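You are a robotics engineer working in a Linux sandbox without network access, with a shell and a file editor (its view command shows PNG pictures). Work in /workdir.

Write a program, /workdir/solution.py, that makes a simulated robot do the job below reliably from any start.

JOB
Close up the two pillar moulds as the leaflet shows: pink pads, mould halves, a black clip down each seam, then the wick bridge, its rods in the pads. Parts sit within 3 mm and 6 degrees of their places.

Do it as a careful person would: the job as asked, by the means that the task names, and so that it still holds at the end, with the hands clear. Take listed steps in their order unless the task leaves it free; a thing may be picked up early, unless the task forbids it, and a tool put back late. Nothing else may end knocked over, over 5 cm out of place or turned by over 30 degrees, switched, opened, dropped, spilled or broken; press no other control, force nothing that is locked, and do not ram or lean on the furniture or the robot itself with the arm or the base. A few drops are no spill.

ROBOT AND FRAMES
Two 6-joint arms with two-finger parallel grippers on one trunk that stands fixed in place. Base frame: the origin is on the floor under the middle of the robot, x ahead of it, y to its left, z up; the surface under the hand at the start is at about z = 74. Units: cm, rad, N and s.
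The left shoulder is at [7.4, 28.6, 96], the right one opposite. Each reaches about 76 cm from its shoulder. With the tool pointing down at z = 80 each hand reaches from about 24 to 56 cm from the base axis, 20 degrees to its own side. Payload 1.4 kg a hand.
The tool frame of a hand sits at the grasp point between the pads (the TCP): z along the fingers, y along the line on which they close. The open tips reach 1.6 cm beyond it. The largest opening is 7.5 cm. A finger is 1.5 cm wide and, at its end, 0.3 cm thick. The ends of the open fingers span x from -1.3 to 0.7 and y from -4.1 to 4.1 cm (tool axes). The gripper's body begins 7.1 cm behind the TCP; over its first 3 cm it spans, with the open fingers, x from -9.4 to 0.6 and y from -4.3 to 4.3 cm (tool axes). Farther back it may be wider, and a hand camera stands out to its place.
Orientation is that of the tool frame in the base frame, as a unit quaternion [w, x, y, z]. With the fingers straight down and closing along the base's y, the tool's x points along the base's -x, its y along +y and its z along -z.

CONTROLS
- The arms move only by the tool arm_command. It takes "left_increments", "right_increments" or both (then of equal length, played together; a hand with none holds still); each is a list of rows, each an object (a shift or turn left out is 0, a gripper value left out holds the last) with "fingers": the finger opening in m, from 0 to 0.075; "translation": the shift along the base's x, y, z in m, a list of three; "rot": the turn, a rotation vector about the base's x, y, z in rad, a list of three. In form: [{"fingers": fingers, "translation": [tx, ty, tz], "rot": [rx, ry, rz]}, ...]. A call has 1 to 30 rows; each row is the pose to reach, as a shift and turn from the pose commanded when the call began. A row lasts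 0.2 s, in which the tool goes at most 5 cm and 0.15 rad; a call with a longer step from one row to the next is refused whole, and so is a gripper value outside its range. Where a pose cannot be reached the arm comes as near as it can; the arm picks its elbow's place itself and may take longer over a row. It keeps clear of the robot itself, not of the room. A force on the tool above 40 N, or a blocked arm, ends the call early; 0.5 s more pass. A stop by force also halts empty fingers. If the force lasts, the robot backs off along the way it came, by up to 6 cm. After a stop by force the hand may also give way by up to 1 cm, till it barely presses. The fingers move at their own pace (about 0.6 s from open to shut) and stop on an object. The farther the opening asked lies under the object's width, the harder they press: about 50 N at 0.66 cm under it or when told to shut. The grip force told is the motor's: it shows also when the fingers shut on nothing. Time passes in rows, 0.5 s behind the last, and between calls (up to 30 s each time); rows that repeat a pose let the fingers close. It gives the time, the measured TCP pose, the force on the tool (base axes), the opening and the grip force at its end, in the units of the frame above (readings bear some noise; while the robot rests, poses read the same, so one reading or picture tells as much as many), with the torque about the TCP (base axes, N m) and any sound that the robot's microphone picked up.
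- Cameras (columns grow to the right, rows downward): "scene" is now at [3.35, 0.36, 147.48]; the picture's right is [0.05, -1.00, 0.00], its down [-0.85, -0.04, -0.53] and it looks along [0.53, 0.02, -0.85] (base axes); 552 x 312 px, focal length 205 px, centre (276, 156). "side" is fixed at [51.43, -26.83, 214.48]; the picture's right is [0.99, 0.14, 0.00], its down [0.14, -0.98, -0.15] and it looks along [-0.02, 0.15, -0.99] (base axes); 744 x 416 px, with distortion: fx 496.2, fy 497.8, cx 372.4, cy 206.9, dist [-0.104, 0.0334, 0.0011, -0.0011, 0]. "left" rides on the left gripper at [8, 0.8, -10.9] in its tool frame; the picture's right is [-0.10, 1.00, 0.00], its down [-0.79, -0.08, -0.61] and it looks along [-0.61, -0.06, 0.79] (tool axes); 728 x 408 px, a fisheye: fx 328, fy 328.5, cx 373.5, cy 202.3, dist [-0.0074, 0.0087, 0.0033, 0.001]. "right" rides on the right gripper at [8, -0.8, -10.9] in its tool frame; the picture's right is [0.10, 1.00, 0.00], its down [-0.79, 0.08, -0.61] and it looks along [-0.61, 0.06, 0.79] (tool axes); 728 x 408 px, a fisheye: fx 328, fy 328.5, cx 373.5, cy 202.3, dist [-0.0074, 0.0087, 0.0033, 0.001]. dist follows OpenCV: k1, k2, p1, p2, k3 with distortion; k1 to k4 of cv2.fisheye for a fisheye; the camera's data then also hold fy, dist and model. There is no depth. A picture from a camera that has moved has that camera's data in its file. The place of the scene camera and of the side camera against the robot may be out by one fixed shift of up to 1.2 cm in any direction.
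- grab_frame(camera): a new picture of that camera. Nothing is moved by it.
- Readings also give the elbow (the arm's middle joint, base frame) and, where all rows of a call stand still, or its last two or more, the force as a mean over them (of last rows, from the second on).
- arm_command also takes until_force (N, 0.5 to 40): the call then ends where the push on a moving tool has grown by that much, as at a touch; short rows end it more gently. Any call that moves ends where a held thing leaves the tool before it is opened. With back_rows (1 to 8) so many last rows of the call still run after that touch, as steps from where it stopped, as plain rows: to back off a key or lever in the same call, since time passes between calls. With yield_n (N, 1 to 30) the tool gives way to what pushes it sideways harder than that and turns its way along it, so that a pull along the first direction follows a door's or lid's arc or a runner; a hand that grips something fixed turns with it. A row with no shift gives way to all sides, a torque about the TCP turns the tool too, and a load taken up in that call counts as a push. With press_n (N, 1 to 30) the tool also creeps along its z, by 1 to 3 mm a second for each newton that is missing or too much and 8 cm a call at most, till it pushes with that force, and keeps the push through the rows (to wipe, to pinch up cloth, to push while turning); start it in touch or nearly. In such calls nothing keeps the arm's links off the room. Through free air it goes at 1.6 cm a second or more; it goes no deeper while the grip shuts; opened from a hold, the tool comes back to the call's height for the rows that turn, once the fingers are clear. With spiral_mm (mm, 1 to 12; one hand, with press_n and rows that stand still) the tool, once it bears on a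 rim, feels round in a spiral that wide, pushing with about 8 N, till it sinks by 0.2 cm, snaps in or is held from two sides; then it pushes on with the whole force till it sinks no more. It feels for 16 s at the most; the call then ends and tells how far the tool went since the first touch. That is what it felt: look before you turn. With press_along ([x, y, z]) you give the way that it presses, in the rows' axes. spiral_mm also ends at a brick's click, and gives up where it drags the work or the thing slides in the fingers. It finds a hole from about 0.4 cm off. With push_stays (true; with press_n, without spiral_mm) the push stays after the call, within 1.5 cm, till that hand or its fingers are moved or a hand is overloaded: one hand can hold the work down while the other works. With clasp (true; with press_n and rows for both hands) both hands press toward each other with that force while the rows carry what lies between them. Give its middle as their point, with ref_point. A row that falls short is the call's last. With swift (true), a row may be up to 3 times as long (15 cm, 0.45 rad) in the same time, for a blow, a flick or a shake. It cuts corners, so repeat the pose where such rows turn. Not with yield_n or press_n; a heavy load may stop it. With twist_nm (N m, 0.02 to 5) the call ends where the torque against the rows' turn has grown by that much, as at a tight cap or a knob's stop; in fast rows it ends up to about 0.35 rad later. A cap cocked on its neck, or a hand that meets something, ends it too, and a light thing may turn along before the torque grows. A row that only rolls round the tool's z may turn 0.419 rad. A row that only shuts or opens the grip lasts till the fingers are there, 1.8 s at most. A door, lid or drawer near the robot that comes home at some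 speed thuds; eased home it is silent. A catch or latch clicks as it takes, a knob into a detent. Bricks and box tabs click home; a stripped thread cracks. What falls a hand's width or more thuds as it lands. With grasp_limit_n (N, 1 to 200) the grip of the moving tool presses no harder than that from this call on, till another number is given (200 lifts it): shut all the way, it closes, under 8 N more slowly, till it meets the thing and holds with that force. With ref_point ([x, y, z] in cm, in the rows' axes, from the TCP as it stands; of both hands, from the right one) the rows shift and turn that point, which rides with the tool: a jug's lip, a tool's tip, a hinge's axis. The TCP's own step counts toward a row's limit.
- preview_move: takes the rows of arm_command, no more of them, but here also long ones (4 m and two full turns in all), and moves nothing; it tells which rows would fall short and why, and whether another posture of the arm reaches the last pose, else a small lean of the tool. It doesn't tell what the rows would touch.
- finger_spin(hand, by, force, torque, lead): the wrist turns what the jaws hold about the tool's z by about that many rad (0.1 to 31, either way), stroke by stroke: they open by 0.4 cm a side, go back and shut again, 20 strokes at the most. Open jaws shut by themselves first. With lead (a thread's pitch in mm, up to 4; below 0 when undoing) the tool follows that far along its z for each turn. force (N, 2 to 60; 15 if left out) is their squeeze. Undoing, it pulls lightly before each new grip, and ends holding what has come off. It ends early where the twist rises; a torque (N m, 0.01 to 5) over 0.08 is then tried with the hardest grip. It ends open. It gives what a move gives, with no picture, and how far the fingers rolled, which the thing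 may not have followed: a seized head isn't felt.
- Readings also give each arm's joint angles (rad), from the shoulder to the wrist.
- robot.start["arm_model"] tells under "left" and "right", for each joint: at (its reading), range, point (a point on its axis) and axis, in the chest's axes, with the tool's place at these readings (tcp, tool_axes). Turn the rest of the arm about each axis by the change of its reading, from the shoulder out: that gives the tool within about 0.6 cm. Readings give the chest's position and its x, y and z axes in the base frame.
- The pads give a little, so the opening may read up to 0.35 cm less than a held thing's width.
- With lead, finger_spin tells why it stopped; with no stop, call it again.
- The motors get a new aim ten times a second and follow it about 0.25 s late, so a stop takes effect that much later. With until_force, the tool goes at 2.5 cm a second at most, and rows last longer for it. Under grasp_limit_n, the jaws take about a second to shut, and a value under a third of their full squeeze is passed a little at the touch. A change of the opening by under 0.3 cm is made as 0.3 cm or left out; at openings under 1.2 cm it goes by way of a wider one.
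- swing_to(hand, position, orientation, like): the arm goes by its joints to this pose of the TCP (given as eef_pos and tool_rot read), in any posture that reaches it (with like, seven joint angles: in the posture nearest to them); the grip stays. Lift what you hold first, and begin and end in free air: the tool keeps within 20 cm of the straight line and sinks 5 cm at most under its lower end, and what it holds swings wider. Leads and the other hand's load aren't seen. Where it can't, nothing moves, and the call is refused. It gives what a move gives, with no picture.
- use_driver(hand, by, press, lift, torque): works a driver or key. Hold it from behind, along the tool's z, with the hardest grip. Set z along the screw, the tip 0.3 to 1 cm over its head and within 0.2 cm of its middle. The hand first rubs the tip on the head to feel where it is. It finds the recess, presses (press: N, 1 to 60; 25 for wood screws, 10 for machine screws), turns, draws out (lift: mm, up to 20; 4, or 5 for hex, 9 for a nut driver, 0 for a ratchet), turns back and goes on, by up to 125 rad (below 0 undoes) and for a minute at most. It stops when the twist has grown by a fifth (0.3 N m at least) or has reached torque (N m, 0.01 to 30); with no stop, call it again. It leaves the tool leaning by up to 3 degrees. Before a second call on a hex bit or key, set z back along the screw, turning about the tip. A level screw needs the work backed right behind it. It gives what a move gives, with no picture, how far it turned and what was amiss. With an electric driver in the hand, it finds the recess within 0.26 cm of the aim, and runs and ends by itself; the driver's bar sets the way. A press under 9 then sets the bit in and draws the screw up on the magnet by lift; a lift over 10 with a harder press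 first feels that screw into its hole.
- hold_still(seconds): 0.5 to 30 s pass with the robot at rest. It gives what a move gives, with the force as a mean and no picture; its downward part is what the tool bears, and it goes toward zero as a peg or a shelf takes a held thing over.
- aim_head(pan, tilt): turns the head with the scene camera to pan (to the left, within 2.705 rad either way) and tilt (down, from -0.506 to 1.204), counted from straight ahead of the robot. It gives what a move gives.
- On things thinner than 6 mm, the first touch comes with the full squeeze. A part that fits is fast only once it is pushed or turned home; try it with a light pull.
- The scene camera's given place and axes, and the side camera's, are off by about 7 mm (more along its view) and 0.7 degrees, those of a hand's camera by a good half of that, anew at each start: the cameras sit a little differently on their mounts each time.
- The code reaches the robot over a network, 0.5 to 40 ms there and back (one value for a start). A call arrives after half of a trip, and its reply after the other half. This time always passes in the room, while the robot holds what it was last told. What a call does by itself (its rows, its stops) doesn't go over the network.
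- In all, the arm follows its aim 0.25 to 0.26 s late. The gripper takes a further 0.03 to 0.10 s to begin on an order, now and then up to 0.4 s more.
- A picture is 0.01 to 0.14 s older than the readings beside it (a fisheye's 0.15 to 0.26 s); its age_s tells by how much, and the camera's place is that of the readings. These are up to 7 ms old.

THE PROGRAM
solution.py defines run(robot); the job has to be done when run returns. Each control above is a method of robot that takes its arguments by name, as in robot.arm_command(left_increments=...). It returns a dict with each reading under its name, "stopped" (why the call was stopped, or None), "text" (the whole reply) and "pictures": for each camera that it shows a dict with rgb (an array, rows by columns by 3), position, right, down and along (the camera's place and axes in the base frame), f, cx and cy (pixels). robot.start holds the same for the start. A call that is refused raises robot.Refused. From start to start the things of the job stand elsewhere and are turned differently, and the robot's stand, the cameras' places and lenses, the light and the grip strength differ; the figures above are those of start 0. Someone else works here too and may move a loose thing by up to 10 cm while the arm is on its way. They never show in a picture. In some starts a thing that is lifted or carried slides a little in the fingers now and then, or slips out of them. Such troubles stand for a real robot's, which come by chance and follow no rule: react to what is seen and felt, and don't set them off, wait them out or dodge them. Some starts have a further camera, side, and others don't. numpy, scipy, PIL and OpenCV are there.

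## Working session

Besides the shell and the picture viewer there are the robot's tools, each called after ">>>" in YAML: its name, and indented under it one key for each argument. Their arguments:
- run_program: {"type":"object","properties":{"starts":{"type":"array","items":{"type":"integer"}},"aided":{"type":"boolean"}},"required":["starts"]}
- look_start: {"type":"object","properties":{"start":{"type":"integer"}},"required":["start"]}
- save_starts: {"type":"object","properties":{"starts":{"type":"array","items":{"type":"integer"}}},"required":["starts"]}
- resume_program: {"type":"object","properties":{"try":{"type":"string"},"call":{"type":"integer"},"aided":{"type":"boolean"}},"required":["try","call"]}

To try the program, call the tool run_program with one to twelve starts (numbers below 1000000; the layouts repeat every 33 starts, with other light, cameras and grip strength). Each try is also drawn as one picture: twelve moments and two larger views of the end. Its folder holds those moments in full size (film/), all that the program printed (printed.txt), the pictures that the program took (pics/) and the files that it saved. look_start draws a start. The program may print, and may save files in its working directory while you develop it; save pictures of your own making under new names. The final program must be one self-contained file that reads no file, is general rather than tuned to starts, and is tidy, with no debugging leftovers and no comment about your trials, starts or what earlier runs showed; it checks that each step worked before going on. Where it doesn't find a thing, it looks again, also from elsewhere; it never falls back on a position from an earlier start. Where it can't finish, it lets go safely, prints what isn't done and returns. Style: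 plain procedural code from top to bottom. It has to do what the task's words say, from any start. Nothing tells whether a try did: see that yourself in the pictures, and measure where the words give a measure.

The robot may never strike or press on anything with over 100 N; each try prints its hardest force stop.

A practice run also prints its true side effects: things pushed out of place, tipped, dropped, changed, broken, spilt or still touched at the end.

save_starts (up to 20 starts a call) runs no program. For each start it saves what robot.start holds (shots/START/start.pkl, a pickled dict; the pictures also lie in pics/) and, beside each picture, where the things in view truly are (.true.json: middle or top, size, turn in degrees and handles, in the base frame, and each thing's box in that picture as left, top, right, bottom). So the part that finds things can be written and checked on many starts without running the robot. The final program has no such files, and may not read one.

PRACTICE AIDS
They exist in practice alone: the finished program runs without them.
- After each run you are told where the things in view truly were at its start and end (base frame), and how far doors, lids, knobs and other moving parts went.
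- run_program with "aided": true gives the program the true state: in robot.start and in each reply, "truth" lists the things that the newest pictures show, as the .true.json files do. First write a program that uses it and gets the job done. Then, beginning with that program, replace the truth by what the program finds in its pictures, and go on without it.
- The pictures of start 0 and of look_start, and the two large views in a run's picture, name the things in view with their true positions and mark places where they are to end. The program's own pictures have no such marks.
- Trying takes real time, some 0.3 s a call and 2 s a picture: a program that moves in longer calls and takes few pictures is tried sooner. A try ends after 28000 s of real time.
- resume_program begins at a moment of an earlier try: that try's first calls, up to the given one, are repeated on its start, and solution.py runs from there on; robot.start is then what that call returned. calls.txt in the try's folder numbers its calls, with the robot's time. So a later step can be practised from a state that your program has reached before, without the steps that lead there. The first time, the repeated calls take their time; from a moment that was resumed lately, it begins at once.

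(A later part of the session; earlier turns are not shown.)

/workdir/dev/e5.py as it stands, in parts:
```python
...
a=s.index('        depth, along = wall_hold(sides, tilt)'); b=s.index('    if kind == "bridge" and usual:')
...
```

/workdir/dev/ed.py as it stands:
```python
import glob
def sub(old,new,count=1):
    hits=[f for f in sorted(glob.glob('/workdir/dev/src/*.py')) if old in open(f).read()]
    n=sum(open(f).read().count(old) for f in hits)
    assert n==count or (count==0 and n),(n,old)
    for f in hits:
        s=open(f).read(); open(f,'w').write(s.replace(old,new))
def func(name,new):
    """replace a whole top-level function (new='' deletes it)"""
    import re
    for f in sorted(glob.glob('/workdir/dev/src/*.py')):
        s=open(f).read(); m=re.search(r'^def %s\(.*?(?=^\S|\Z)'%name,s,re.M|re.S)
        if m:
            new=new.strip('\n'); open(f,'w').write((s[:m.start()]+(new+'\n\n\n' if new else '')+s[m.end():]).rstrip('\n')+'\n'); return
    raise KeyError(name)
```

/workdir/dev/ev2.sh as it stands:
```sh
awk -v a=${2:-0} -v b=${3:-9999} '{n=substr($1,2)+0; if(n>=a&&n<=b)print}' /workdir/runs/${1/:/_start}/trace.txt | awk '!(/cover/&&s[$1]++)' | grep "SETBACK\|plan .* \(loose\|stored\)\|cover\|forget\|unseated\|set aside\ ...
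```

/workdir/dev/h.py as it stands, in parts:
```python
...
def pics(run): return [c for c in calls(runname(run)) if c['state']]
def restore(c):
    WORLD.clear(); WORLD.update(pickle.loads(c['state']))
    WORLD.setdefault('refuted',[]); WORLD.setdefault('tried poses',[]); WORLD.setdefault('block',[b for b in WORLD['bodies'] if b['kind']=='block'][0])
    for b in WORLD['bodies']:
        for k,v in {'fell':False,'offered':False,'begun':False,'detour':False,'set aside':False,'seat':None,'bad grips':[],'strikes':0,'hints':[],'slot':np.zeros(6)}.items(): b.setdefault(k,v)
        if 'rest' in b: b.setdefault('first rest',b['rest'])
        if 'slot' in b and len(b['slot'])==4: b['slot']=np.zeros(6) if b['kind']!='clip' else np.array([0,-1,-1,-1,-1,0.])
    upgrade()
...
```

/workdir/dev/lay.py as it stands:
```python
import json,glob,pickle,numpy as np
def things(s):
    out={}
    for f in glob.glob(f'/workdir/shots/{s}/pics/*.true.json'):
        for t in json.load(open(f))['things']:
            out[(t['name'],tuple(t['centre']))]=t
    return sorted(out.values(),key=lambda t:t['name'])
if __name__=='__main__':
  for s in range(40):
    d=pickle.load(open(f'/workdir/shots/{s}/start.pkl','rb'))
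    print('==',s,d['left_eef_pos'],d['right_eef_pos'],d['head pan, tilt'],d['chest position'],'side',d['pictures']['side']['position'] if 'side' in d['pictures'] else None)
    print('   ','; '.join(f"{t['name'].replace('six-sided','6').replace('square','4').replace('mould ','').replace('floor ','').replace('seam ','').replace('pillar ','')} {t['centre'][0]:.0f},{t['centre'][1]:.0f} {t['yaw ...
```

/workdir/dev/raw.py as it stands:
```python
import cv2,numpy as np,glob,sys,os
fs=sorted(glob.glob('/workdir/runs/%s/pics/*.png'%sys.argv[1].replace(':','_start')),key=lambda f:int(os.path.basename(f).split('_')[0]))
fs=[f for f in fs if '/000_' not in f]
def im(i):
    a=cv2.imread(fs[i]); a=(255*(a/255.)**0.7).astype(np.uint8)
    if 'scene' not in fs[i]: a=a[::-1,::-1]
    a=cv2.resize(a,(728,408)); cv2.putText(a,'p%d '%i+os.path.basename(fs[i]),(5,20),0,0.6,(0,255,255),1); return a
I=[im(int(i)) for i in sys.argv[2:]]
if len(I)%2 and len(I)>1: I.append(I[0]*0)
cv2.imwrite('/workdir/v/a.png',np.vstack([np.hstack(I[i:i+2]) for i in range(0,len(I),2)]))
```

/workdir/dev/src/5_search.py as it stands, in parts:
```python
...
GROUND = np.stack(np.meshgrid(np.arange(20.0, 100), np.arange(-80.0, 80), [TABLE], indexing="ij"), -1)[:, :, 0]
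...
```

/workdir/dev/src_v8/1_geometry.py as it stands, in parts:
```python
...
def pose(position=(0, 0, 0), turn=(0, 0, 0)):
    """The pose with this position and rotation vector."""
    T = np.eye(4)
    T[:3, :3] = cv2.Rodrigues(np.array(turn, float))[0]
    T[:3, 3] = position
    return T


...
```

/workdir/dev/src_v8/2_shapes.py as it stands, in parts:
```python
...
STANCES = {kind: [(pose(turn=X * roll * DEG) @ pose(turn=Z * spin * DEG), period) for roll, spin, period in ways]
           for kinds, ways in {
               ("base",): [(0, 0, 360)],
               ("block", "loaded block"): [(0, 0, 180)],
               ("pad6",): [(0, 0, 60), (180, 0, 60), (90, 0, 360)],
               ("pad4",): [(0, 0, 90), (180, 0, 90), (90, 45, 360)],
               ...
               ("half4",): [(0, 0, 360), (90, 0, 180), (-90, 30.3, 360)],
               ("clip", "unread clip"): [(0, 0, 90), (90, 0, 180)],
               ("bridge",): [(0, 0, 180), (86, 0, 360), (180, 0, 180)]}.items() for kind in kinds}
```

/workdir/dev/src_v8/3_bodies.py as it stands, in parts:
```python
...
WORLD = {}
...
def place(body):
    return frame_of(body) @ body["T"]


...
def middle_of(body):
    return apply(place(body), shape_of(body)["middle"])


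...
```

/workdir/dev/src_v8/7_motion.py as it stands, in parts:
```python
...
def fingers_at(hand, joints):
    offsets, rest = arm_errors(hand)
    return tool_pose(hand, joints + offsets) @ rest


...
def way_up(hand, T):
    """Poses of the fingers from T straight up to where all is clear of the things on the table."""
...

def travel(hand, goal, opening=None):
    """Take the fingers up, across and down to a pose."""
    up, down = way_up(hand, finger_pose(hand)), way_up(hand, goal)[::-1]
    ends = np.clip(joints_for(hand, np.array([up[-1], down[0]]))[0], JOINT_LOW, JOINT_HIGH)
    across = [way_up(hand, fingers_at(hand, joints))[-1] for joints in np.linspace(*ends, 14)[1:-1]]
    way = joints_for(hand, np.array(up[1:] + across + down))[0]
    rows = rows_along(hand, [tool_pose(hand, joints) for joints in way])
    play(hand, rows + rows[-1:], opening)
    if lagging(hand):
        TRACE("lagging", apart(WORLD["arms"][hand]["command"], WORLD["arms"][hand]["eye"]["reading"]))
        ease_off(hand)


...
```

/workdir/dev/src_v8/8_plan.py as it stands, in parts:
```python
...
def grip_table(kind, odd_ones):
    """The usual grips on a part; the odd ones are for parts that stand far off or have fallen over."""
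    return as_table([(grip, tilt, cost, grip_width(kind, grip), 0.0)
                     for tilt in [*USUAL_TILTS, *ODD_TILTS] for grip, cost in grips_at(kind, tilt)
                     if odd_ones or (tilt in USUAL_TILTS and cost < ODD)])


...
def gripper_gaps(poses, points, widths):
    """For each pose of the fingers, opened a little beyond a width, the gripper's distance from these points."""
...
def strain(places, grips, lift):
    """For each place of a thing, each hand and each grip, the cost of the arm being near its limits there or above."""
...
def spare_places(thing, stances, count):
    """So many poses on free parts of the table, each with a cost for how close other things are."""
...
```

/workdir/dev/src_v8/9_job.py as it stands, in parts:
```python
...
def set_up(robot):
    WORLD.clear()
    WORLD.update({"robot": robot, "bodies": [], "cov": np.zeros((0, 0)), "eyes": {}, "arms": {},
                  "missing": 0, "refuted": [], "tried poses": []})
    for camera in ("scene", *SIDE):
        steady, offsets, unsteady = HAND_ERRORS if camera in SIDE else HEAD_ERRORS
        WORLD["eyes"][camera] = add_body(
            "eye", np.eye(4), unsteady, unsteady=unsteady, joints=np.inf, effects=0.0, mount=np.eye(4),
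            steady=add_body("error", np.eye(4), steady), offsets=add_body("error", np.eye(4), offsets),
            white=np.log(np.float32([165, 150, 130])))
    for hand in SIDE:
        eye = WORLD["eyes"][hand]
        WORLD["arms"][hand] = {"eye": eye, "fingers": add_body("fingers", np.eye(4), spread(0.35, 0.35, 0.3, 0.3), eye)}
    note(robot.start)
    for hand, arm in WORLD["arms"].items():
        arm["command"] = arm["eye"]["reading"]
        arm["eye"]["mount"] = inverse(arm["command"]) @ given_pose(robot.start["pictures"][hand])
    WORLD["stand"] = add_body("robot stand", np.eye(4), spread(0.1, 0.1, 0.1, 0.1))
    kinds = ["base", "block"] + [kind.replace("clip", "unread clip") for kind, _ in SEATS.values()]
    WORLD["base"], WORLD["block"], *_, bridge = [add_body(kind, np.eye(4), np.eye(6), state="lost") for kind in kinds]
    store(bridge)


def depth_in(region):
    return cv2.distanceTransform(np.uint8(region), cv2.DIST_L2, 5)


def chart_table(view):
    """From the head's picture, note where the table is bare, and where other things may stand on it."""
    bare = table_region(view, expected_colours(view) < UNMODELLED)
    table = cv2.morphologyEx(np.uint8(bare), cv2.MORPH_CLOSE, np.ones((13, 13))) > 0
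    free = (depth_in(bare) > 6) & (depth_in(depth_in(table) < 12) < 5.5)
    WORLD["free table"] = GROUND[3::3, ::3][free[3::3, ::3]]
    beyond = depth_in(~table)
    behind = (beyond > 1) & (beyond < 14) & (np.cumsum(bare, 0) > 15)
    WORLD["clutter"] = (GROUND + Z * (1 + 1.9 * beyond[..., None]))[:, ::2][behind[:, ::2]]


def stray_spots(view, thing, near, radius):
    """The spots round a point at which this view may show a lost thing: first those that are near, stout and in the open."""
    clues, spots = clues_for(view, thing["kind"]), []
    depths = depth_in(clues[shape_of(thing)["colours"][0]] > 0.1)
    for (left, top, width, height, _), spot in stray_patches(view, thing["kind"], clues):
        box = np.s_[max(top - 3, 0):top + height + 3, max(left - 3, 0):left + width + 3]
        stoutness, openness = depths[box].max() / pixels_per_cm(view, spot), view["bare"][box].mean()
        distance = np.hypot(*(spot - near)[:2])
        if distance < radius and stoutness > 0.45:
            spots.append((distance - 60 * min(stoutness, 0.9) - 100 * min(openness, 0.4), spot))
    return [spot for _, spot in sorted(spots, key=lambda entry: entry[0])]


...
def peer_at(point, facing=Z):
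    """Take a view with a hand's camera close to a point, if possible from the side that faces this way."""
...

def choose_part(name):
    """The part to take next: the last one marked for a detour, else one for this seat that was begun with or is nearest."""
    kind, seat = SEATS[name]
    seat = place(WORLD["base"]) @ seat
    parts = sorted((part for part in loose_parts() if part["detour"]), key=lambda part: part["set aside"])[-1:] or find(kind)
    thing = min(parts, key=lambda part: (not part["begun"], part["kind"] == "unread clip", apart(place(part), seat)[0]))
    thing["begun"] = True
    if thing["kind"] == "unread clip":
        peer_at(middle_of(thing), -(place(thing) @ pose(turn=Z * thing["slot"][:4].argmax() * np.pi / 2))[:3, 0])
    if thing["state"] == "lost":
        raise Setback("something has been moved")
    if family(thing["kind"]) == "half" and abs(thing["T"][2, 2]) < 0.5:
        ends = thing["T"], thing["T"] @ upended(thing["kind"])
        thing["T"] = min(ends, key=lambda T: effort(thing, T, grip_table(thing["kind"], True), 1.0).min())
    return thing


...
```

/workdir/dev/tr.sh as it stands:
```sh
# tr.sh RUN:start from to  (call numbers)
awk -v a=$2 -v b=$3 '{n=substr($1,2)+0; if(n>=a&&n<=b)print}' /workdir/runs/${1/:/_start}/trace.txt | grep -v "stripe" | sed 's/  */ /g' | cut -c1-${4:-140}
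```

```bash
cd /workdir/dev; export OMP_NUM_THREADS=1; python - <<'E'
from ed import *
sub('''                  "missing": 0, "refuted": [], "tried poses": []})''','''                  "missing": 0, "refuted": [], "tried poses": [], "clutter": np.zeros((0, 3))})''')
sub('''    beyond = depth_in(~table)
    behind = (beyond > 1) & (beyond < 14) & (np.cumsum(bare, 0) > 15)
    WORLD["clutter"] = (GROUND + Z * (1 + 1.9 * beyond[..., None]))[:, ::2][behind[:, ::2]]
''','''    beyond = depth_in(~table) * (np.cumsum(bare, 0) > 15)
    WORLD["clutter"] = (GROUND + Z * (1 + 1.9 * beyond[..., None]))[:, ::2][((beyond > 1) & (beyond < 14))[:, ::2]]
    WORLD["out of bounds"] = GROUND[beyond > 4]
''')
sub('''        if distance < radius and stoutness > 0.45:
''','''        if distance < radius and stoutness > 0.45 and (abs(WORLD["out of bounds"] - spot)[:, :2].max(1) > 0.5).all():
''')
sub('''def travel(hand, goal, opening=None):''','''def clear_of_clutter(T):
    """This pose of the fingers, drawn back from the tall things at the far side of the table."""
    poses = np.array([pose(-X * back) @ T for back in range(12)])
    return poses[np.minimum(gripper_gaps(poses, WORLD["clutter"], 4), 1.5).argmax()]


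def travel(hand, goal, opening=None):''')
sub('''    across = [way_up(hand, fingers_at(hand, joints))[-1] for joints in np.linspace(*ends, 14)[1:-1]]
''','''    across = [way_up(hand, clear_of_clutter(fingers_at(hand, joints)))[-1] for joints in np.linspace(*ends, 14)[1:-1]]
''')
E
bash ev2.sh 018:17 | tail -32 | uniq -f2 | head -40; echo; bash ev2.sh 018:34 | tail -42 | uniq -f2| head -40
```

```text
[201 p77] seated half6 [-0.3 -0.6 0.5 -0.1 -0.1 0.3] 73 0.9
[201 p77] plan half4 right tilt 0 extra 0.0 cost 1.89 pick 0.0 [ 52. -40.]
[223 p85] plan half4 right tilt 16 extra 0.0 cost 0.24 pick 0.0 None
[251 p96] seated half4 [ 0.1 -0.7 0.3 0.1 -0.2 -0. ] 122 0.95
[251 p96] plan half6 left tilt 12 extra 0.0 cost 0.14 pick 0.0 None
[280 p108] seated half6 [ 0.2 0.1 0.1 0.1 -0.4 -0.4] 22 0.96
[280 p108] plan half4 right tilt 20 extra 0.0 cost 0.5 pick 0.0 None
[316 p122] seated half4 [-0.3 -0.1 0.1 0. -0.5 -0. ] 38 0.94
[316 p122] plan clip right tilt 4 extra 0.0 cost 1.07 pick 0.0 None
[326 p126] !! FORCED drop of clip 
[326 p126] !! the part slipped out of the fingers 
[338 p131] cover uclip 0.963 56 0.94 [ 58.4 -18.8 75. ] [-0.98 0.19 0.01]
[342 p132] plan uclip right tilt -44 extra 0.0 cost 4.19 pick 0.0 [ 44. -32.]
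[364 p140] plan uclip right tilt 0 extra 0.0 cost 2.47 pick 0.0 [ 35. -38.]
[384 p148] plan clip left tilt -28 extra 0.0 cost inf pick 0.0 None
[384 p148] !! no grip reaches it 
[399 p153] cover uclip 0.938 57 0.98 [ 38. -20. 76.2] [-0.02 -0. 1. ]
[401 p154] plan uclip right tilt 0 extra 0.0 cost 2.43 pick 0.0 [ 47. -20.]
[423 p162] plan uclip right tilt 0 extra 0.0 cost 2.41 pick 0.0 [ 47. -20.]
[448 p171] plan clip left tilt -28 extra 0.0 cost inf pick 0.0 None
[448 p171] !! no grip reaches it 
[462 p176] cover uclip 0.918 58 0.93 [ 47.1 -19.8 76.2] [-0.03 -0. 1. ]
[464 p177] plan uclip right tilt 0 extra 0.0 cost 2.37 pick 0.0 [ 41. -23.]
[485 p185] plan clip left tilt -28 extra 0.0 cost inf pick 0.0 None
[485 p185] !! no grip reaches it 
[498 p190] cover uclip 0.924 38 0.88 [ 41.2 -23.1 76.2] [-0.03 -0.01 1. ]
[500 p191] plan clip left tilt -28 extra 0.0 cost inf pick 0.0 None
[500 p191] !! no grip reaches it 
[515 p196] cover uclip 0.925 56 0.99 [ 41.1 -23.2 76.2] [-0.02 -0.03 1. ]
[517 p197] plan uclip right tilt 0 extra 0.0 cost 2.45 pick 0.0 [ 35. -20.]
[538 p205] plan clip left tilt -28 extra 0.0 cost inf pick 0.0 None
[538 p205] !! no grip reaches it 

[86 p34] !! the part slipped out of the fingers 
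[99 p39] cover pad4 0.974 64 1.02 [ 39. -33.9 75.3] [-0.02 0.01 1. ]
[99 p39] plan pad4 right tilt 4 extra 0 cost 2.31 pick 0.5 None
[128 p52] seated pad4 [ 0.6 0.1 0.7 0.4 -0.1 0.1] 54 0.87
[128 p52] set aside half6 [ 76. -14.]
[128 p52] plan half6 right tilt 68 extra 1.5 cost 6.35 pick 1.89 [ 29. -40.]
[149 p60] plan half6 right tilt 24 extra 0.0 cost 0.84 pick 0.0 None
[179 p73] seated half6 [-0.2 0.5 0.4 0. 0.1 0.4] 124 0.96
[179 p73] plan half4 right tilt 0 extra 0.0 cost 0.06 pick 0.0 None
[210 p86] seated half4 [ 0.3 0.5 -0.1 0.1 -0.1 -0.2] 111 0.94
[210 p86] plan half6 right tilt 8 extra 0.0 cost 2.59 pick 0.0 [ 31. -40.]
[234 p96] plan half6 right tilt 28 extra 0.0 cost 0.86 pick 0.0 None
[259 p106] seated half6 [-0.2 1. 0.4 -0.5 -0.1 0.3] 33 0.95
[259 p106] plan half4 right tilt 32 extra 0.0 cost 2.39 pick 0.0 [ 36. -43.]
[278 p113] plan half4 right tilt 8 extra 0.0 cost 0.23 pick 0.0 None
[300 p122] seated half4 [-0.3 0.3 0.7 0.2 -0.2 0.1] 43 0.95
[300 p122] plan clip right tilt 0 extra 0.0 cost 3.33 pick 0.0 [ 56. -41.]
[312 p127] !! FORCED drop of clip 
[312 p127] !! the part slipped out of the fingers 
[324 p132] cover uclip 0.925 56 0.96 [ 51. -46.6 75.1] [-0.53 -0.85 0.01]
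[326 p133] plan uclip right tilt 60 extra 0.0 cost 5.51 pick 0.0 [ 44. -41.]
[350 p141] plan uclip right tilt 60 extra 0.0 cost 5.39 pick 0.0 [ 38. -20.]
[376 p149] plan uclip right tilt 60 extra 0.0 cost 5.48 pick 0.0 [ 38. -20.]
[402 p158] plan uclip right tilt 0 extra 0.0 cost 3.08 pick 0.0 [ 38. -20.]
[407 p159] !! something has been moved 
[407 p159] plan clip left tilt -28 extra 0.0 cost inf pick 0.0 None
[407 p159] !! no grip reaches it 
[420 p164] cover uclip 0.326 56 0.2 [ 25.1 -19.8 87.4] [-0.07 -1. 0.04]
[430 p168] cover uclip 0.367 0 0.03 [ 61.6 -11.2 75.8] [-0.95 0.09 0.29]
[442 p172] cover uclip 0.33 44 0.08 [39.1 -2.7 75. ] [-0.72 -0.7 0. ]
[454 p176] cover uclip 0.914 36 0.96 [ 37.9 -20. 76.2] [-0. 0. 1.]
[456 p177] plan uclip right tilt 0 extra 0.0 cost 3.03 pick 0.0 [ 44. -14.]
[482 p186] plan clip left tilt -28 extra 0.0 cost inf pick 0.0 None
[482 p186] !! no grip reaches it 
[498 p191] cover uclip 0.9 36 0.92 [ 47. -10.9 76.2] [-0. -0. 1.]
[500 p192] plan uclip right tilt 0 extra 0.0 cost 3.24 pick 0.0 [ 41. -17.]
[520 p200] plan uclip right tilt 0 extra 0.0 cost 3.11 pick 0.0 [ 41. -17.]
[542 p208] plan clip left tilt -28 extra 0.0 cost inf pick 0.0 None
[542 p208] !! no grip reaches it 
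[554 p213] cover uclip 0.916 58 0.93 [ 40.8 -16.9 76.3] [-0.01 0.02 1. ]
```

```bash
cd /workdir/dev; export OMP_NUM_THREADS=1; sh tr.sh 018:34 318 410 | grep stripe | awk '{print $4,$5}' | sort | uniq -c; sh tr.sh 018:34 324 410 | grep "stripe" | sed 's/\.//g; s/  */ /g' | awk '{a[$5]=a[$5] "\n" $0} END {for(k in a) print a[k]}' | head -40; cat mfall.py
```

```text
"""mfall.py kind roll spin layouts...: mock with one fallen part"""
import sys
A=sys.argv[1:]; __name__='x'
exec(open('/workdir/dev/mock.py').read())
A=[a for a in A if a!='-v']; kind,roll,spin=A[0],float(A[1]),float(A[2]); look0=look
def look(c):
    look0(c)
    for b in things('loose'):
        if b['T'][2,2]<.9: b['fell']=True
ALL=dict(SEATS); res=[]
for S in map(int,A[3:]):
    L=list(layout(S)); rng=np.random.default_rng(S); SEATS.update(ALL)
    i=[k for k,_ in L].index(kind); name=next(n for n in SEATS if SEATS[n][0]==kind); B=[T for k,T in L if k=='base'][0]
    pts=np.concatenate([apply(T,CLOUDS[k]) for j,(k,T) in enumerate(L) if j!=i])
    for _ in range(500):
        p=L[i][1][:3,3]+(B[:3,3]-L[i][1][:3,3])*rng.uniform(0,.6)+rng.normal(0,3+_/30,3)
        T=on_support(kind,pose(p,Z*rng.uniform(0,6.3))@pose(turn=X*roll*DEG)@pose(turn=Z*spin*DEG)@pose(-SHAPES[kind]['middle']))
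        if np.linalg.norm(apply(T,CLOUDS[kind])[:,None,:2]-pts[::3,:2],axis=2).min()>1.5 and p[0]>25: break
    L[i]=(kind,T); L=[L[i]]+L[:i]+L[i+1:]
    R=Robot(L); LOG.clear(); t=time.time(); set_up(R); survey(); th=next(b for b in things('loose') if b['fell']) if kind!='bridge' else WORLD['bodies'][-1]
    if kind=='bridge': set_loose(th,T,np.eye(6)); th['fell']=True
    th['begun']=True
    for n in SEATS:
        if n==name: break
        b=next(b for b in things('loose') if b['kind']==SEATS[n][0]); b['T']=B@SEATS[n][1]; settle(b,n)
    for b in WORLD['bodies']: b['set aside']=b is th
    with contextlib.redirect_stdout(sys.stdout if VERB else io.StringIO()):
        for _ in range(16):
            if name in open_seats() and not any('!!' in l for l in LOG): attempt(name,work_on,name)
    print(kind,roll,S,' '.join(LOG[:12]).replace('no grip reaches it','NG'),'ok' if name not in open_seats() else 'FAIL',R.warn or '',f'cpu{time.time()-t:.0f}',flush=True)
```

```bash
cd /workdir/dev; export OMP_NUM_THREADS=1; cat tr.sh; awk '{n=substr($1,2)+0; if(n>=322&&n<=410)print}' /workdir/runs/018_start34/trace.txt | grep "stripe" | sed 's/\.//g; s/  */ /g' | awk '{a[$5]=a[$5] "\n" $0} END {for(k in a) print a[k]}' | head -60; cat mock.py
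```

```text
# tr.sh RUN:start from to  (call numbers)
awk -v a=$2 -v b=$3 '{n=substr($1,2)+0; if(n>=a&&n<=b)print}' /workdir/runs/${1/:/_start}/trace.txt | grep -v "stripe" | sed 's/  */ /g' | cut -c1-${4:-140}

[324 p132 t534] stripe 20 [ 0 0 -1 0 0 0] [0 0 0 0 0 0]
[326 p133 t553] stripe 20 [ 0 0 -1 2 0 0] [ 0 0 -1 0 0 0]
[328 p134 t567] stripe 20 [ 0 0 -1 0 0 0] [ 0 0 -1 2 0 0]
[330 p135 t570] stripe 20 [ 0 0 -1 0 0 0] [ 0 0 -1 2 0 0]
[332 p136 t572] stripe 20 [ 0 0 -1 0 0 0] [ 0 0 -1 2 0 0]
[345 p140 t622] stripe 20 [ 0 0 -1 0 0 0] [ 0 0 -1 2 0 0]
[350 p141 t636] stripe 20 [0 0 0 2 0 0] [ 0 0 -1 2 0 0]
[355 p142 t658] stripe 20 [ 0 0 -1 0 0 0] [ 0 0 -1 3 0 0]
[357 p143 t661] stripe 20 [ 0 0 -1 0 0 0] [ 0 0 -1 3 0 0]
[371 p148 t705] stripe 20 [ 0 0 -1 0 0 0] [ 0 0 -1 3 0 0]
[376 p149 t719] stripe 20 [ 0 0 -1 2 0 0] [ 0 0 -1 3 0 0]
[381 p150 t739] stripe 20 [ 0 0 -1 0 0 0] [ 0 0 -1 3 0 0]
[383 p151 t742] stripe 20 [ 0 0 -1 0 0 0] [ 0 0 -1 3 0 0]
[385 p152 t744] stripe 20 [ 0 0 -1 0 0 0] [ 0 0 -1 3 0 0]
[387 p153 t747] stripe 20 [ 0 0 -1 0 0 0] [ 0 0 -1 3 0 0]
[400 p157 t774] stripe 20 [ 0 0 -1 0 0 0] [ 0 0 -1 3 0 0]
[402 p158 t779] stripe 20 [0 0 0 2 0 0] [ 0 0 -1 3 0 0]
[404 p159 t784] stripe 20 [0 0 0 2 1 0] [ 0 0 -1 3 0 0]

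[324 p132 t534] stripe 21 [2 0 0 0 0 0] [ 3 -1 -1 -1 -1 0]
[324 p132 t534] stripe 21 [2 0 0 0 0 0] [ 3 -1 -1 -1 -1 0]
[326 p133 t553] stripe 21 [0 0 0 0 0 0] [ 3 -1 -1 -1 -1 0]
[328 p134 t567] stripe 21 [ 0 -1 0 0 0 0] [ 3 -1 -1 -1 -1 0]
[330 p135 t570] stripe 21 [ 0 -1 0 0 0 0] [ 3 -1 -1 -1 -1 0]
[335 p137 t576] stripe 21 [ 0 -1 0 0 0 0] [ 3 -1 -1 -1 -1 0]
[338 p138 t613] stripe 21 [0 0 0 0 0 0] [ 3 -1 -1 -1 -1 0]
[340 p139 t616] stripe 21 [ 0 0 0 -1 0 0] [ 3 -1 -1 -1 -1 0]
[345 p140 t622] stripe 21 [0 0 0 0 0 0] [ 3 -1 -1 -1 -1 0]
[350 p141 t636] stripe 21 [ 0 0 -1 0 0 0] [ 3 -1 -1 -1 -1 0]
[355 p142 t658] stripe 21 [0 0 0 0 0 0] [ 3 -1 -1 -1 -1 0]
[357 p143 t661] stripe 21 [ 0 0 -1 -1 0 0] [ 3 -1 -1 -1 -1 0]
[359 p144 t664] stripe 21 [ 0 0 0 -1 0 0] [ 3 -1 -1 -1 -1 0]
[362 p145 t668] stripe 21 [ 0 0 -1 -1 0 0] [ 3 -1 -1 -1 -1 0]
[364 p146 t696] stripe 21 [0 0 0 0 0 0] [ 3 -1 -1 -1 -1 0]
[366 p147 t698] stripe 21 [ 0 0 0 -1 0 0] [ 3 -1 -1 -1 -1 0]
[371 p148 t705] stripe 21 [0 0 0 0 0 0] [ 3 -1 -1 -1 -1 0]
[376 p149 t719] stripe 21 [ 0 0 -1 0 0 0] [ 3 -1 -1 -1 -1 0]
[381 p150 t739] stripe 21 [0 0 0 0 0 0] [ 3 -1 -1 -1 -1 0]
[383 p151 t742] stripe 21 [ 0 0 -1 -1 0 0] [ 3 -1 -1 -1 -1 0]
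[385 p152 t744] stripe 21 [ 0 0 0 -1 0 0] [ 3 -1 -1 -1 -1 0]
[387 p153 t747] stripe 21 [ 0 0 0 -1 0 0] [ 3 -1 -1 -1 -1 0]
[390 p154 t750] stripe 21 [ 0 0 -1 -1 0 0] [ 3 -1 -1 -1 -1 0]
[393 p155 t765] stripe 21 [ 2 0 0 -1 0 0] [ 3 -1 -1 -1 -1 0]
[395 p156 t768] stripe 21 [ 2 0 0 -1 0 0] [ 3 -1 -1 -1 -1 0]
[400 p157 t774] stripe 21 [ 2 0 0 -1 0 0] [ 3 -1 -1 -1 -1 0]
[402 p158 t779] stripe 21 [ 0 -1 0 0 0 0] [ 3 -1 -1 -1 -1 0]

[322 p131 t531] stripe 22 [0 0 0 0 0 0] [ 3 -1 -1 -1 -1 0]
[324 p132 t534] stripe 22 [ 0 0 0 -1 0 0] [ 3 -1 -1 -1 -1 0]
[324 p132 t534] stripe 22 [ 0 0 0 -1 0 0] [ 3 -1 -1 -1 -1 0]
[326 p133 t553] stripe 22 [ 0 0 0 -1 0 0] [ 3 -1 -1 -1 -1 0]
[350 p141 t636] stripe 22 [0 0 0 0 0 0] [ 3 -1 -1 -1 -1 0]
[376 p149 t719] stripe 22 [ 0 0 0 -1 0 0] [ 3 -1 -1 -1 -1 0]

[322 p131 t531] stripe 23 [ 0 0 -1 0 0 0] [ 3 -1 -1 -1 -1 0]
[326 p133 t553] stripe 23 [ 2 0 0 -1 0 0] [ 3 -1 -1 -1 -1 0]
[350 p141 t636] stripe 23 [ 0 0 0 -1 0 0] [ 3 -1 -1 -1 -1 0]
"""kinematic mock with perfect sight: mock.py [-v] layouts"""
exec(open('/workdir/dev/h.py').read())
VERB='-v' in sys.argv; LOG=[]
def TRACE(*a):
    if VERB and a[0] not in('  miss','closed','pressed'): print(*a)
    if a[0]=='plan' and (a[2]!='held' or a[5]): LOG.append(f"{a[1].split()[-1][0]+a[1][-1]}{a[3][0].upper()}{a[5]}"+('*' if a[7]>=1 else '')+(f'({a[9]:.0f})' if a[9]>5 else '')+('>' if a[-1] is not None else ''))
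    if a[0]=='set aside': LOG.append('ASIDE')
    if a[0]=='SETBACK': LOG.append(f'!!{a[1]}')
START=pickle.load(open('/workdir/shots/0/start.pkl','rb'))
GC=surface_points(gripper_shape(2)['quads'],2.)
class Robot:
    class Refused(Exception): pass
    def __init__(s,L):
        s.T={h:pose(START[h+'_eef_pos'],Rotation.from_quat(np.roll(START[h+'_tool_rot'],-1)).as_rotvec()) for h in SIDE}
        s.w={h:7.5 for h in SIDE}; s.start={**START,**s.reply()}; s.L=L; s.t=0; s.warn={}; s.n=0
    def reply(s):
        r={'stopped':None,'head pan, tilt':[0,1]}
        for h in SIDE: r.update({h+'_eef_pos':s.stop(h,s.T[h])[:3,3],h+'_tool_rot':np.roll(Rotation.from_matrix(s.T[h][:3,:3]).as_quat(),1),h+'_gripper_width':s.w[h],h+'_wrist_force':[0,0,0],h+'_joint angles':np.zeros(7)})
        return r
    def stop(s,h,T):
        th=held_by(h) if WORLD.get('robot') is s else None
        if not th: return T
        P=T@th['T']; floor=74.
        if th['kind']=='bridge': floor=74.6
        for k,seat in SEATS.values():
            q=place(WORLD['base'])@seat
            if k==th['kind'] and np.linalg.norm(q[:2,3]-P[:2,3])<1: floor=q[2,3]
        return raised(T,max(0,floor-P[2,3])) if P[2,2]>.9 else T
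    def aim_head(s,**k): return s.reply()
    def bad(s,k,v):
        k=f'{k}@{len(LOG)}'; s.warn[k]=min(s.warn.get(k,9),round(float(v),2))
    def arm_command(s,**k):
        (key,rows),=k.items(); h=key.split('_')[0]; T0=s.T[h]; prev=T0; Ts=[]
        assert len(rows)<=30
        for r in rows:
            T=nudged(T0,np.r_[np.array(r['translation'])*100,r['rot']]); d,a=apart(prev,T); prev=T; Ts.append(s.stop(h,T))
            assert d<5 and a<.15,(d,a)
            if 'fingers' in r:
                assert 0<=r['fingers']<=.075
                b=min((b for b in solids() if family(b['kind']) in STRAIGHT_LIFT),key=lambda b:np.linalg.norm(apply(place(b),CLOUDS[b['kind']])-apply(T,PINCH),axis=1).min())
                s.w[h]=r['fingers']*100 or grip_width(b['kind'],inverse(place(b))@T)
        Ts=np.array(Ts); s.T[h]=prev; s.t+=.2*len(rows)+.7; s.n+=1
        room=solve_arm(h,Ts)[1].min()
        if room<-.027: s.bad('reach',room)
        th=held_by(h)
        for b in solids():
            if b['kind'] in CLOUDS and b is not th:
                P=apply(place(b),CLOUDS[b['kind']]); g=gripper_gaps(Ts,P,s.w[h]).min() if s.w[h]>0 else 1
                if g<-.3:
                    s.bad('hit '+b['kind'],g)
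                    if VERB:
                        import traceback; G=gripper_gaps(Ts,P,s.w[h]); T=Ts[G.argmin()]; p=P[np.argmin([gripper_gaps(T[None],q[None],s.w[h])[0] for q in P])]
                        print('HIT',b['kind'],[f.name for f in traceback.extract_stack()[4:-2]],G.round(1),'tool',apply(inverse(T),p),'w',s.w[h],'at',p)
                if th and len(rows)>12 and apart(T0,prev)[0]>7:
                    from scipy.spatial import cKDTree
                    g=cKDTree(P).query(np.concatenate([apply(T@th['T'],CLOUDS[th['kind']]) for T in Ts[3:]]))[0].min()
                    if g<.6: s.bad('load '+b['kind'],g)
        low=min(lowest_point(h,T) for T in Ts)-TABLE
        o=[x for x in SIDE if x!=h][0]; g=gripper_gaps(Ts,apply(s.T[o],GC),s.w[h]).min()
        if g<2: s.bad('hands',g)
        if low<-.45: s.bad('table',low)
        return s.reply()
def look(camera):
    R=WORLD['robot']
    for k,T in R.L:
        b=next((b for b in things('lost') if b['kind'].endswith(k)),None)
        if b: set_loose(b,T,np.eye(6)); b['kind']=k
    R.L=[]
    for b in WORLD['bodies']: b.update(seen=50,agrees=1.)
def chart_table(view):
    c=pickle.load(open('/workdir/dev/charts.pkl','rb')) if glob.glob('/workdir/dev/charts.pkl') else {}
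    if S in c: WORLD['free table'],WORLD['clutter']=c[S]; return
    if 'free table' in WORLD: return
    hull=cv2.convexHull(np.array([place(b)[:2,3] for b in things('loose')],np.float32)); WORLD['clutter']=np.zeros((0,3))
    WORLD['free table']=np.array([[x,y,74.] for x in range(23,70,3) for y in range(-50,50,3) if cv2.pointPolygonTest(hull,(x,y),True)>-1])
def follow_slide(*a): pass
def stray_spots(*a): return []
import io,contextlib
if __name__=='__main__':
  for S in ([int(a) for a in sys.argv[1:] if a[0]!='-'] or range(33)):
    R=Robot(layout(S)); LOG.clear(); t=time.time(); out=io.StringIO()
    with contextlib.redirect_stdout(sys.stdout if VERB else out): run(R)
    print(S,' '.join(LOG[:24]),out.getvalue().split('\n')[-2:][0][:8],R.warn or '',f'{R.t:.0f}s cpu{time.time()-t:.0f}',flush=True)
```

```bash
cd /workdir/dev; export OMP_NUM_THREADS=1; python - <<'E'
from ed import *
sub('''[(0, 0, 90), (90, 0, 180)],''','''[(0, 0, 90), (180, 0, 90), (90, 0, 180)],''')
sub('''def choose_part(name):''','''def inspect_clip(clip):
    """Look at those sides and ends of a clip that are in doubt, till it is known how it is turned."""
    for face, outward in enumerate((-X, -Y, X, Y, Z, -Z)):
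        slot, facing = clip["slot"], place(clip)[:3, :3] @ outward
        rivals = slot[:4] if face < 4 else slot[4:]
        in_doubt = slot[face] == rivals.max() == np.sort(rivals)[-2] and (face < 4 or clip["fell"])
        if clip["kind"] == "unread clip" and clip["state"] == "loose" and in_doubt and facing[2] > -0.5:
            peer_at(middle_of(clip), facing)


def choose_part(name):''')
sub('''        peer_at(middle_of(thing), -(place(thing) @ pose(turn=Z * thing["slot"][:4].argmax() * np.pi / 2))[:3, 0])
''','''        inspect_clip(thing)
''')
E
grep -n "STANCES" src/*.py; python mfall.py clip 180 0 1 3 5 7 9 11 13 17 > /tmp/a1.txt 2>&1 & python mfall.py clip 90 0 2 4 6 8 10 12 14 16 > /tmp/a2.txt 2>&1; wait; cat /tmp/a1.txt /tmp/a2.txt
```

```text
src/2_shapes.py:149:STANCES = {kind: [(pose(turn=X * roll * DEG) @ pose(turn=Z * spin * DEG), period) for roll, spin, period in ways]
src/5_search.py:88:    for yaw in np.arange(0, STANCES[kind][0][1], 7.5) * DEG:
src/8_plan.py:225:    places, tight = spare_places(thing, STANCES[thing["kind"]][:None if toppled else 1], 1200 if toppled else 2500)
src/9_job.py:461:        places, tight = spare_places(thing, STANCES[thing["kind"]], 2500)
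clip 180.0 1 cpL-28(inf) !!NG FAIL  cpu30
clip 180.0 3 cpL-28(inf) !!NG FAIL  cpu54
clip 180.0 5 cpL-28(inf) !!NG FAIL  cpu59
clip 180.0 7 cpL-28(inf) !!NG FAIL  cpu20
clip 180.0 9 cpL-28(inf) !!NG FAIL  cpu61
clip 180.0 11 cpL-28(inf) !!NG FAIL  cpu65
clip 180.0 13 cpL-28(inf) !!NG FAIL  cpu34
clip 180.0 17 cpL-28(inf) !!NG FAIL  cpu34
clip 90.0 2 cpR60(5)> cpR4 ok  cpu47
clip 90.0 4 cpL-28(inf) !!NG FAIL  cpu0
clip 90.0 6 cpR-44(8)> ASIDE cpR0> cpL4 ok  cpu46
clip 90.0 8 cpR60(5)> cpL20 ok  cpu16
clip 90.0 10 cpL-44> cpL16 ok  cpu105
clip 90.0 12 cpR60> cpL4 ok  cpu22
clip 90.0 14 cpR60> cpL4 ok  cpu37
clip 90.0 16 cpL-44> cpL4 ok  cpu53
```

```bash
cd /workdir/dev; export OMP_NUM_THREADS=1; for s in 7 27 20; do echo == $s; bash ev2.sh 018:$s | grep -n "" | awk -F: '/slipped/{f=1} f' | cut -d: -f2- | head -14; done
```

```text
== 7
[35 p12] !! the part slipped out of the fingers 
[49 p17] cover pad6 0.971 47 1.01 [ 70. -12.1 76.2] [ 0.21 -0.98 -0.01]
[49 p17] plan pad6 right tilt 76 extra 4.0 cost 27.58 pick 11.49 [48. 19.]
[49 p17] set aside half4 [ 59. -24.]
[49 p17] plan half4 right tilt -12 extra 0.0 cost 1.71 pick 0.0 [ 40. -33.]
[69 p24] plan pad6 left tilt -28 extra 0.0 cost inf pick inf None
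[69 p24] !! no grip reaches it 
[87 p29] cover pad6 0.97 42 0.94 [ 69.8 -12.1 76.2] [ 0.18 -0.98 0.03]
[87 p29] plan pad6 left tilt -28 extra 0.0 cost inf pick inf None
[87 p29] !! no grip reaches it 
[106 p34] cover pad6 0.972 49 0.97 [ 69.8 -11.9 76.2] [-0.22 0.98 -0.03]
[106 p34] plan pad6 left tilt -28 extra 0.0 cost inf pick inf None
[106 p34] !! no grip reaches it 
[122 p39] cover pad6 0.937 34 0.57 [ 69.7 -12. 76.4] [ 0.33 0.54 -0.77]
== 27
[14 p4] !! the part slipped out of the fingers 
[28 p9] cover pad6 0.955 31 0.9 [56.6 9.1 76.6] [ 0.41 -0.08 -0.91]
[28 p9] plan pad6 left tilt -28 extra 0.0 cost inf pick inf None
[28 p9] !! no grip reaches it 
[43 p14] cover pad6 0.957 33 0.9 [56.5 9.2 76.6] [ 0.38 -0.11 -0.92]
[43 p14] plan pad6 left tilt -164 extra 8.0 cost 38.0 pick 10.55 [35. 16.]
[53 p17] !! the fingers missed the part 
[53 p17] plan pad6 left tilt -176 extra 0.0 cost 29.9 pick 2.51 [35. 19.]
[66 p21] !! the hand meets something 
[66 p21] plan pad6 left tilt -164 extra 0.0 cost 29.97 pick 2.52 [35. 16.]
[77 p24] !! the hand meets something 
[77 p24] plan pad6 left tilt -152 extra 0.0 cost 29.98 pick 2.53 [35. 16.]
[90 p28] !! the hand meets something 
[90 p28] plan pad6 left tilt 180 extra 0.0 cost 33.84 pick 6.46 [35. 19.]
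== 20
[39 p14] !! the part slipped out of the fingers 
[52 p19] cover pad4 0.951 52 0.78 [ 53. -45.1 75.3] [ 0.01 -0.03 1. ]
[52 p19] plan pad4 right tilt 20 extra 0 cost 2.05 pick 0.0 None
[79 p31] seated pad4 [-0.3 0. 0.8 -0. -0.3 -0.2] 31 0.68
[79 p31] plan half6 right tilt 20 extra 0.0 cost 0.36 pick 0.0 None
[105 p42] seated half6 [0.2 0.5 0.4 0.2 0.1 0.1] 117 0.93
[105 p42] plan half4 right tilt 4 extra 0.0 cost 0.0 pick 0.0 None
[115 p46] !! FORCED drop of half4 
[115 p46] !! the part slipped out of the fingers 
[127 p51] cover half4 0.97 154 1.06 [ 56.6 -16.6 75.6] [-0.98 -0.21 0.02]
[127 p51] plan half4 left tilt -28 extra 0.9 cost inf pick inf None
[127 p51] !! no grip reaches it 
[139 p56] cover half4 0.963 154 1.01 [ 56.7 -16.6 75.6] [-0.98 -0.21 0. ]
[139 p56] plan half4 left tilt -28 extra 0.9 cost inf pick inf None
```

```bash
cd /workdir/dev; export OMP_NUM_THREADS=1; cat > t_tilts.py <<'E'
exec(open('/workdir/dev/h.py').read())
P=pics('018:17'); restore(P[148]); del P
kind=sys.argv[1]
th=[b for b in WORLD['bodies'] if b['kind'].endswith(kind)][0]; th['kind']=kind
g=grip_table(kind,True)
for st in STANCES[kind]:
    places,_=spare_places(th,[(st[0],STANCES[kind][0][1])],600)
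    s=np.isfinite(strain(places,g,4.0)).any(1)
    print(round(st[0][2,2]),{int(t):int(s[:,g['tilt']==t].any(1).sum()) for t in sorted(set(g['tilt'])) if s[:,g['tilt']==t].any()})
E
python t_tilts.py clip; python t_tilts.py pad6;  python t_tilts.py pad4; python raw.py 018:7 16 17 >/dev/null; cp ../v/a.png ../v/b.png; python raw.py 018:27 8 9; cp ../v/a.png ../v/c.png;  python raw.py 018:20 50 51; python -c "
import cv2,numpy as np
cv2.imwrite('/workdir/v/a.png',cv2.resize(np.vstack([cv2.imread('/workdir/v/%s.png'%n) for n in 'bca']),None,fx=.8,fy=.8,interpolation=cv2.INTER_AREA))"
```

```text
1 {-44: 378, -36: 390, -28: 387, -24: 385, -20: 382, -16: 379, -12: 378, -8: 372, -4: 358, 0: 350, 4: 347, 8: 341, 12: 348, 16: 383, 20: 398, 24: 410, 28: 435, 32: 459, 36: 500, 40: 527, 44: 551, 48: 577, 52: 588, 56: 596, 60: 599}
-1 {-176: 352, -164: 384, -152: 440, -140: 532, -128: 591, 144: 394, 156: 387, 168: 379, 180: 362}
0 {-116: 173, -104: 205, -92: 228, -80: 232, -68: 244, -56: 248, -44: 268, 56: 128, 60: 137, 64: 146, 68: 162, 72: 179, 76: 192, 84: 204, 96: 225, 108: 241, 120: 248, 132: 261}
1 {-36: 413, -28: 402, -24: 397, -20: 390, -16: 387, -12: 382, -8: 372, -4: 364, 0: 358, 4: 340, 8: 332, 12: 340, 16: 363, 20: 390, 24: 406, 28: 434, 32: 454, 36: 487, 40: 531, 44: 558, 48: 581, 52: 596, 56: 598}
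-1 {-176: 348, -164: 364, -152: 434, -140: 529, -128: 593, 144: 413, 156: 397, 168: 384, 180: 359}
0 {-128: 132, -116: 164, -104: 201, -92: 220, -80: 224, -68: 233, -56: 242, -44: 253, -36: 252, 52: 117, 56: 119, 60: 249, 64: 261, 68: 278, 72: 285, 76: 300, 84: 200, 96: 221, 108: 231, 120: 244, 132: 257, 144: 266}
1 {-36: 380, -28: 377, -24: 376, -20: 376, -16: 368, -12: 363, -8: 352, -4: 347, 0: 343, 4: 333, 8: 323, 12: 339, 16: 365, 20: 392, 24: 409, 28: 436, 32: 456, 36: 503, 40: 535, 44: 561, 48: 580, 52: 595, 56: 596}
-1 {-176: 337, -164: 367, -152: 437, -140: 536, -128: 591, 144: 380, 156: 378, 168: 364, 180: 345}
0 {-128: 119, -116: 148, -104: 180, -92: 199, -80: 201, -68: 217, -56: 228, -44: 258, -36: 261, 48: 106, 52: 111, 56: 122, 60: 131, 64: 140, 68: 157, 72: 165, 76: 181, 84: 198, 96: 220, 108: 229, 120: 234, 132: 251, 144: 269}
```

View /workdir/v/a.png

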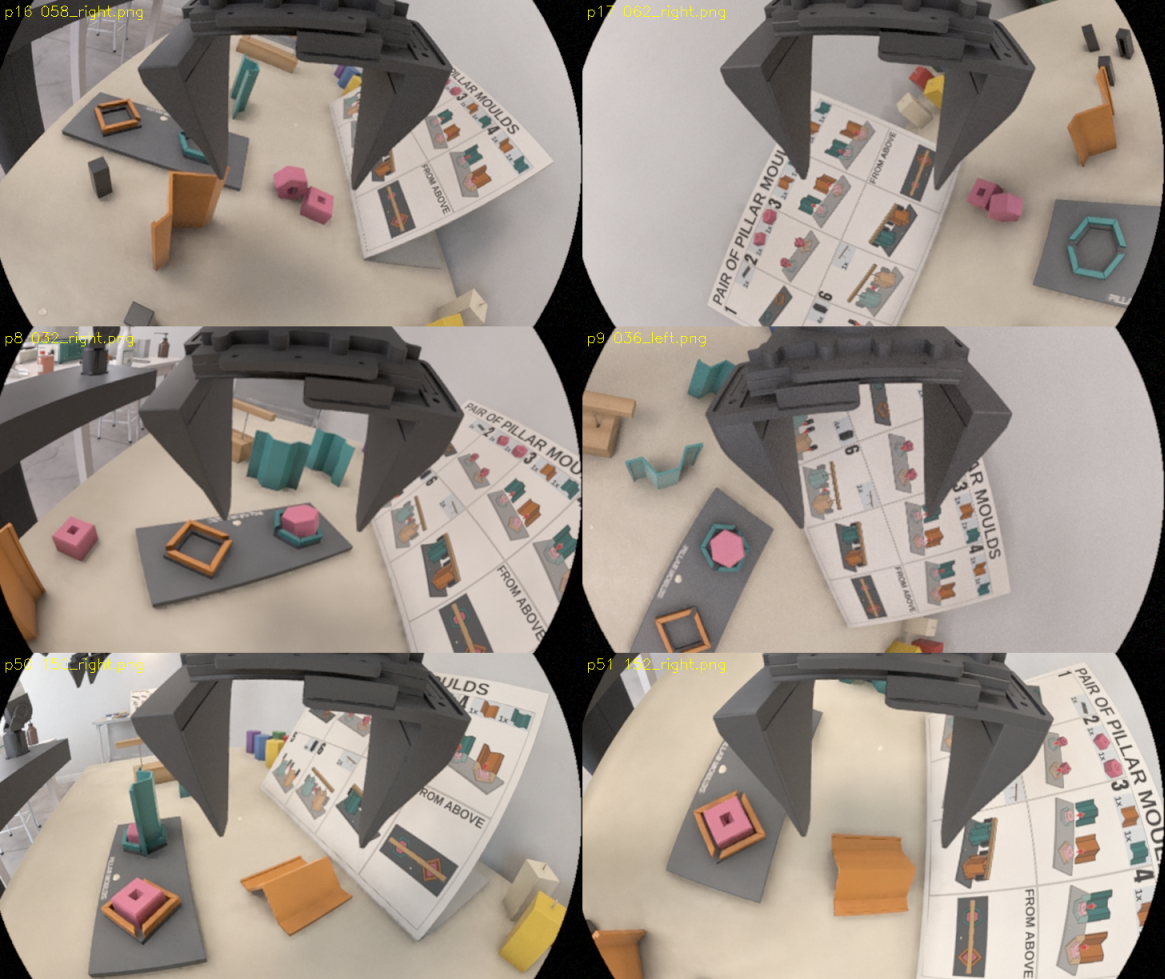

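```bash
cd /workdir/runs; for d in 01[0-68]_*; do awk -v d=$d '/JOB/{j=$0} /plan/{k=$5} /FORCED/{f=1} /SETBACK.*(slip|left the)/{ if(f){f=0} else {print d,$1,k} }' $d/trace.txt | head -3; done | awk '{printf "%s %s %s; ", $1,$2,$3}'; echo; ls -d 01[0-68]_* | wc -l; cat ../dev/drops.py
```

```text
010_start9 [23 pad6; 010_start9 [24 pad6; 011_start12 [16 pad6; 011_start12 [16 pad6; 012_start17 [364 bridge; 012_start17 [364 bridge; 013_start12 [360 bridge; 013_start12 [360 bridge; 013_start29 [306 bridge; 013_start29 [306 bridge; 014_start1 [516 bridge; 014_start1 [516 bridge; 015_start33 [71 pad4; 015_start33 [72 pad4; 015_start41 [133 half4; 015_start41 [133 half4; 015_start49 [11 pad6; 015_start49 [11 pad6; 015_start56 [372 bridge; 015_start56 [372 bridge; 016_start22 [468 bridge; 016_start22 [468 bridge; 018_start19 [675 bridge; 018_start19 [675 bridge; 018_start27 [137 pad6; 018_start7 [35 pad6; 018_start7 [35 pad6; 
96

# ---- forced drops (practice only)
real_play = play
def play(hand, commands, opening=None):
    import sys
    if "drops" not in DEV:
        s = WORLD["robot"].start; key = np.r_[s["left_eef_pos"], s["right_eef_pos"]]
        DEV["drops"] = next((list(d) for k, d in DROPS if np.abs(key - k).max() < 0.15), []); TRACE("DROPS", DEV["drops"])
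    thing = held_by(hand)
    if thing and sys._getframe(1).f_code.co_name == "travel":
        for d in DEV["drops"]:
            if thing["kind"].endswith(d[0]):
                DEV["drops"].remove(d); commands = commands[:22]; k = max(2, int(d[1] * len(commands))); arm = WORLD["arms"][hand]
                chunk = (commands + commands[-1:] * 3)[:k + 3]
                rows = [{"translation": (s[:3] / 100).tolist(), "rot": s[3:].tolist()} for s in (step_between(arm["command"], T) for T in chunk)]
                for r in rows[k - 1:]: r["fingers"] = min(0.075, (thing["width"] + 1.5) / 100)
                rows += [{**rows[-1], "fingers": 0}] * 2
                note(WORLD["robot"].arm_command(**{hand + "_increments": rows})); arm["command"] = chunk[-1]
                raise Setback("FORCED drop of " + thing["kind"])
    real_play(hand, commands, opening)
```

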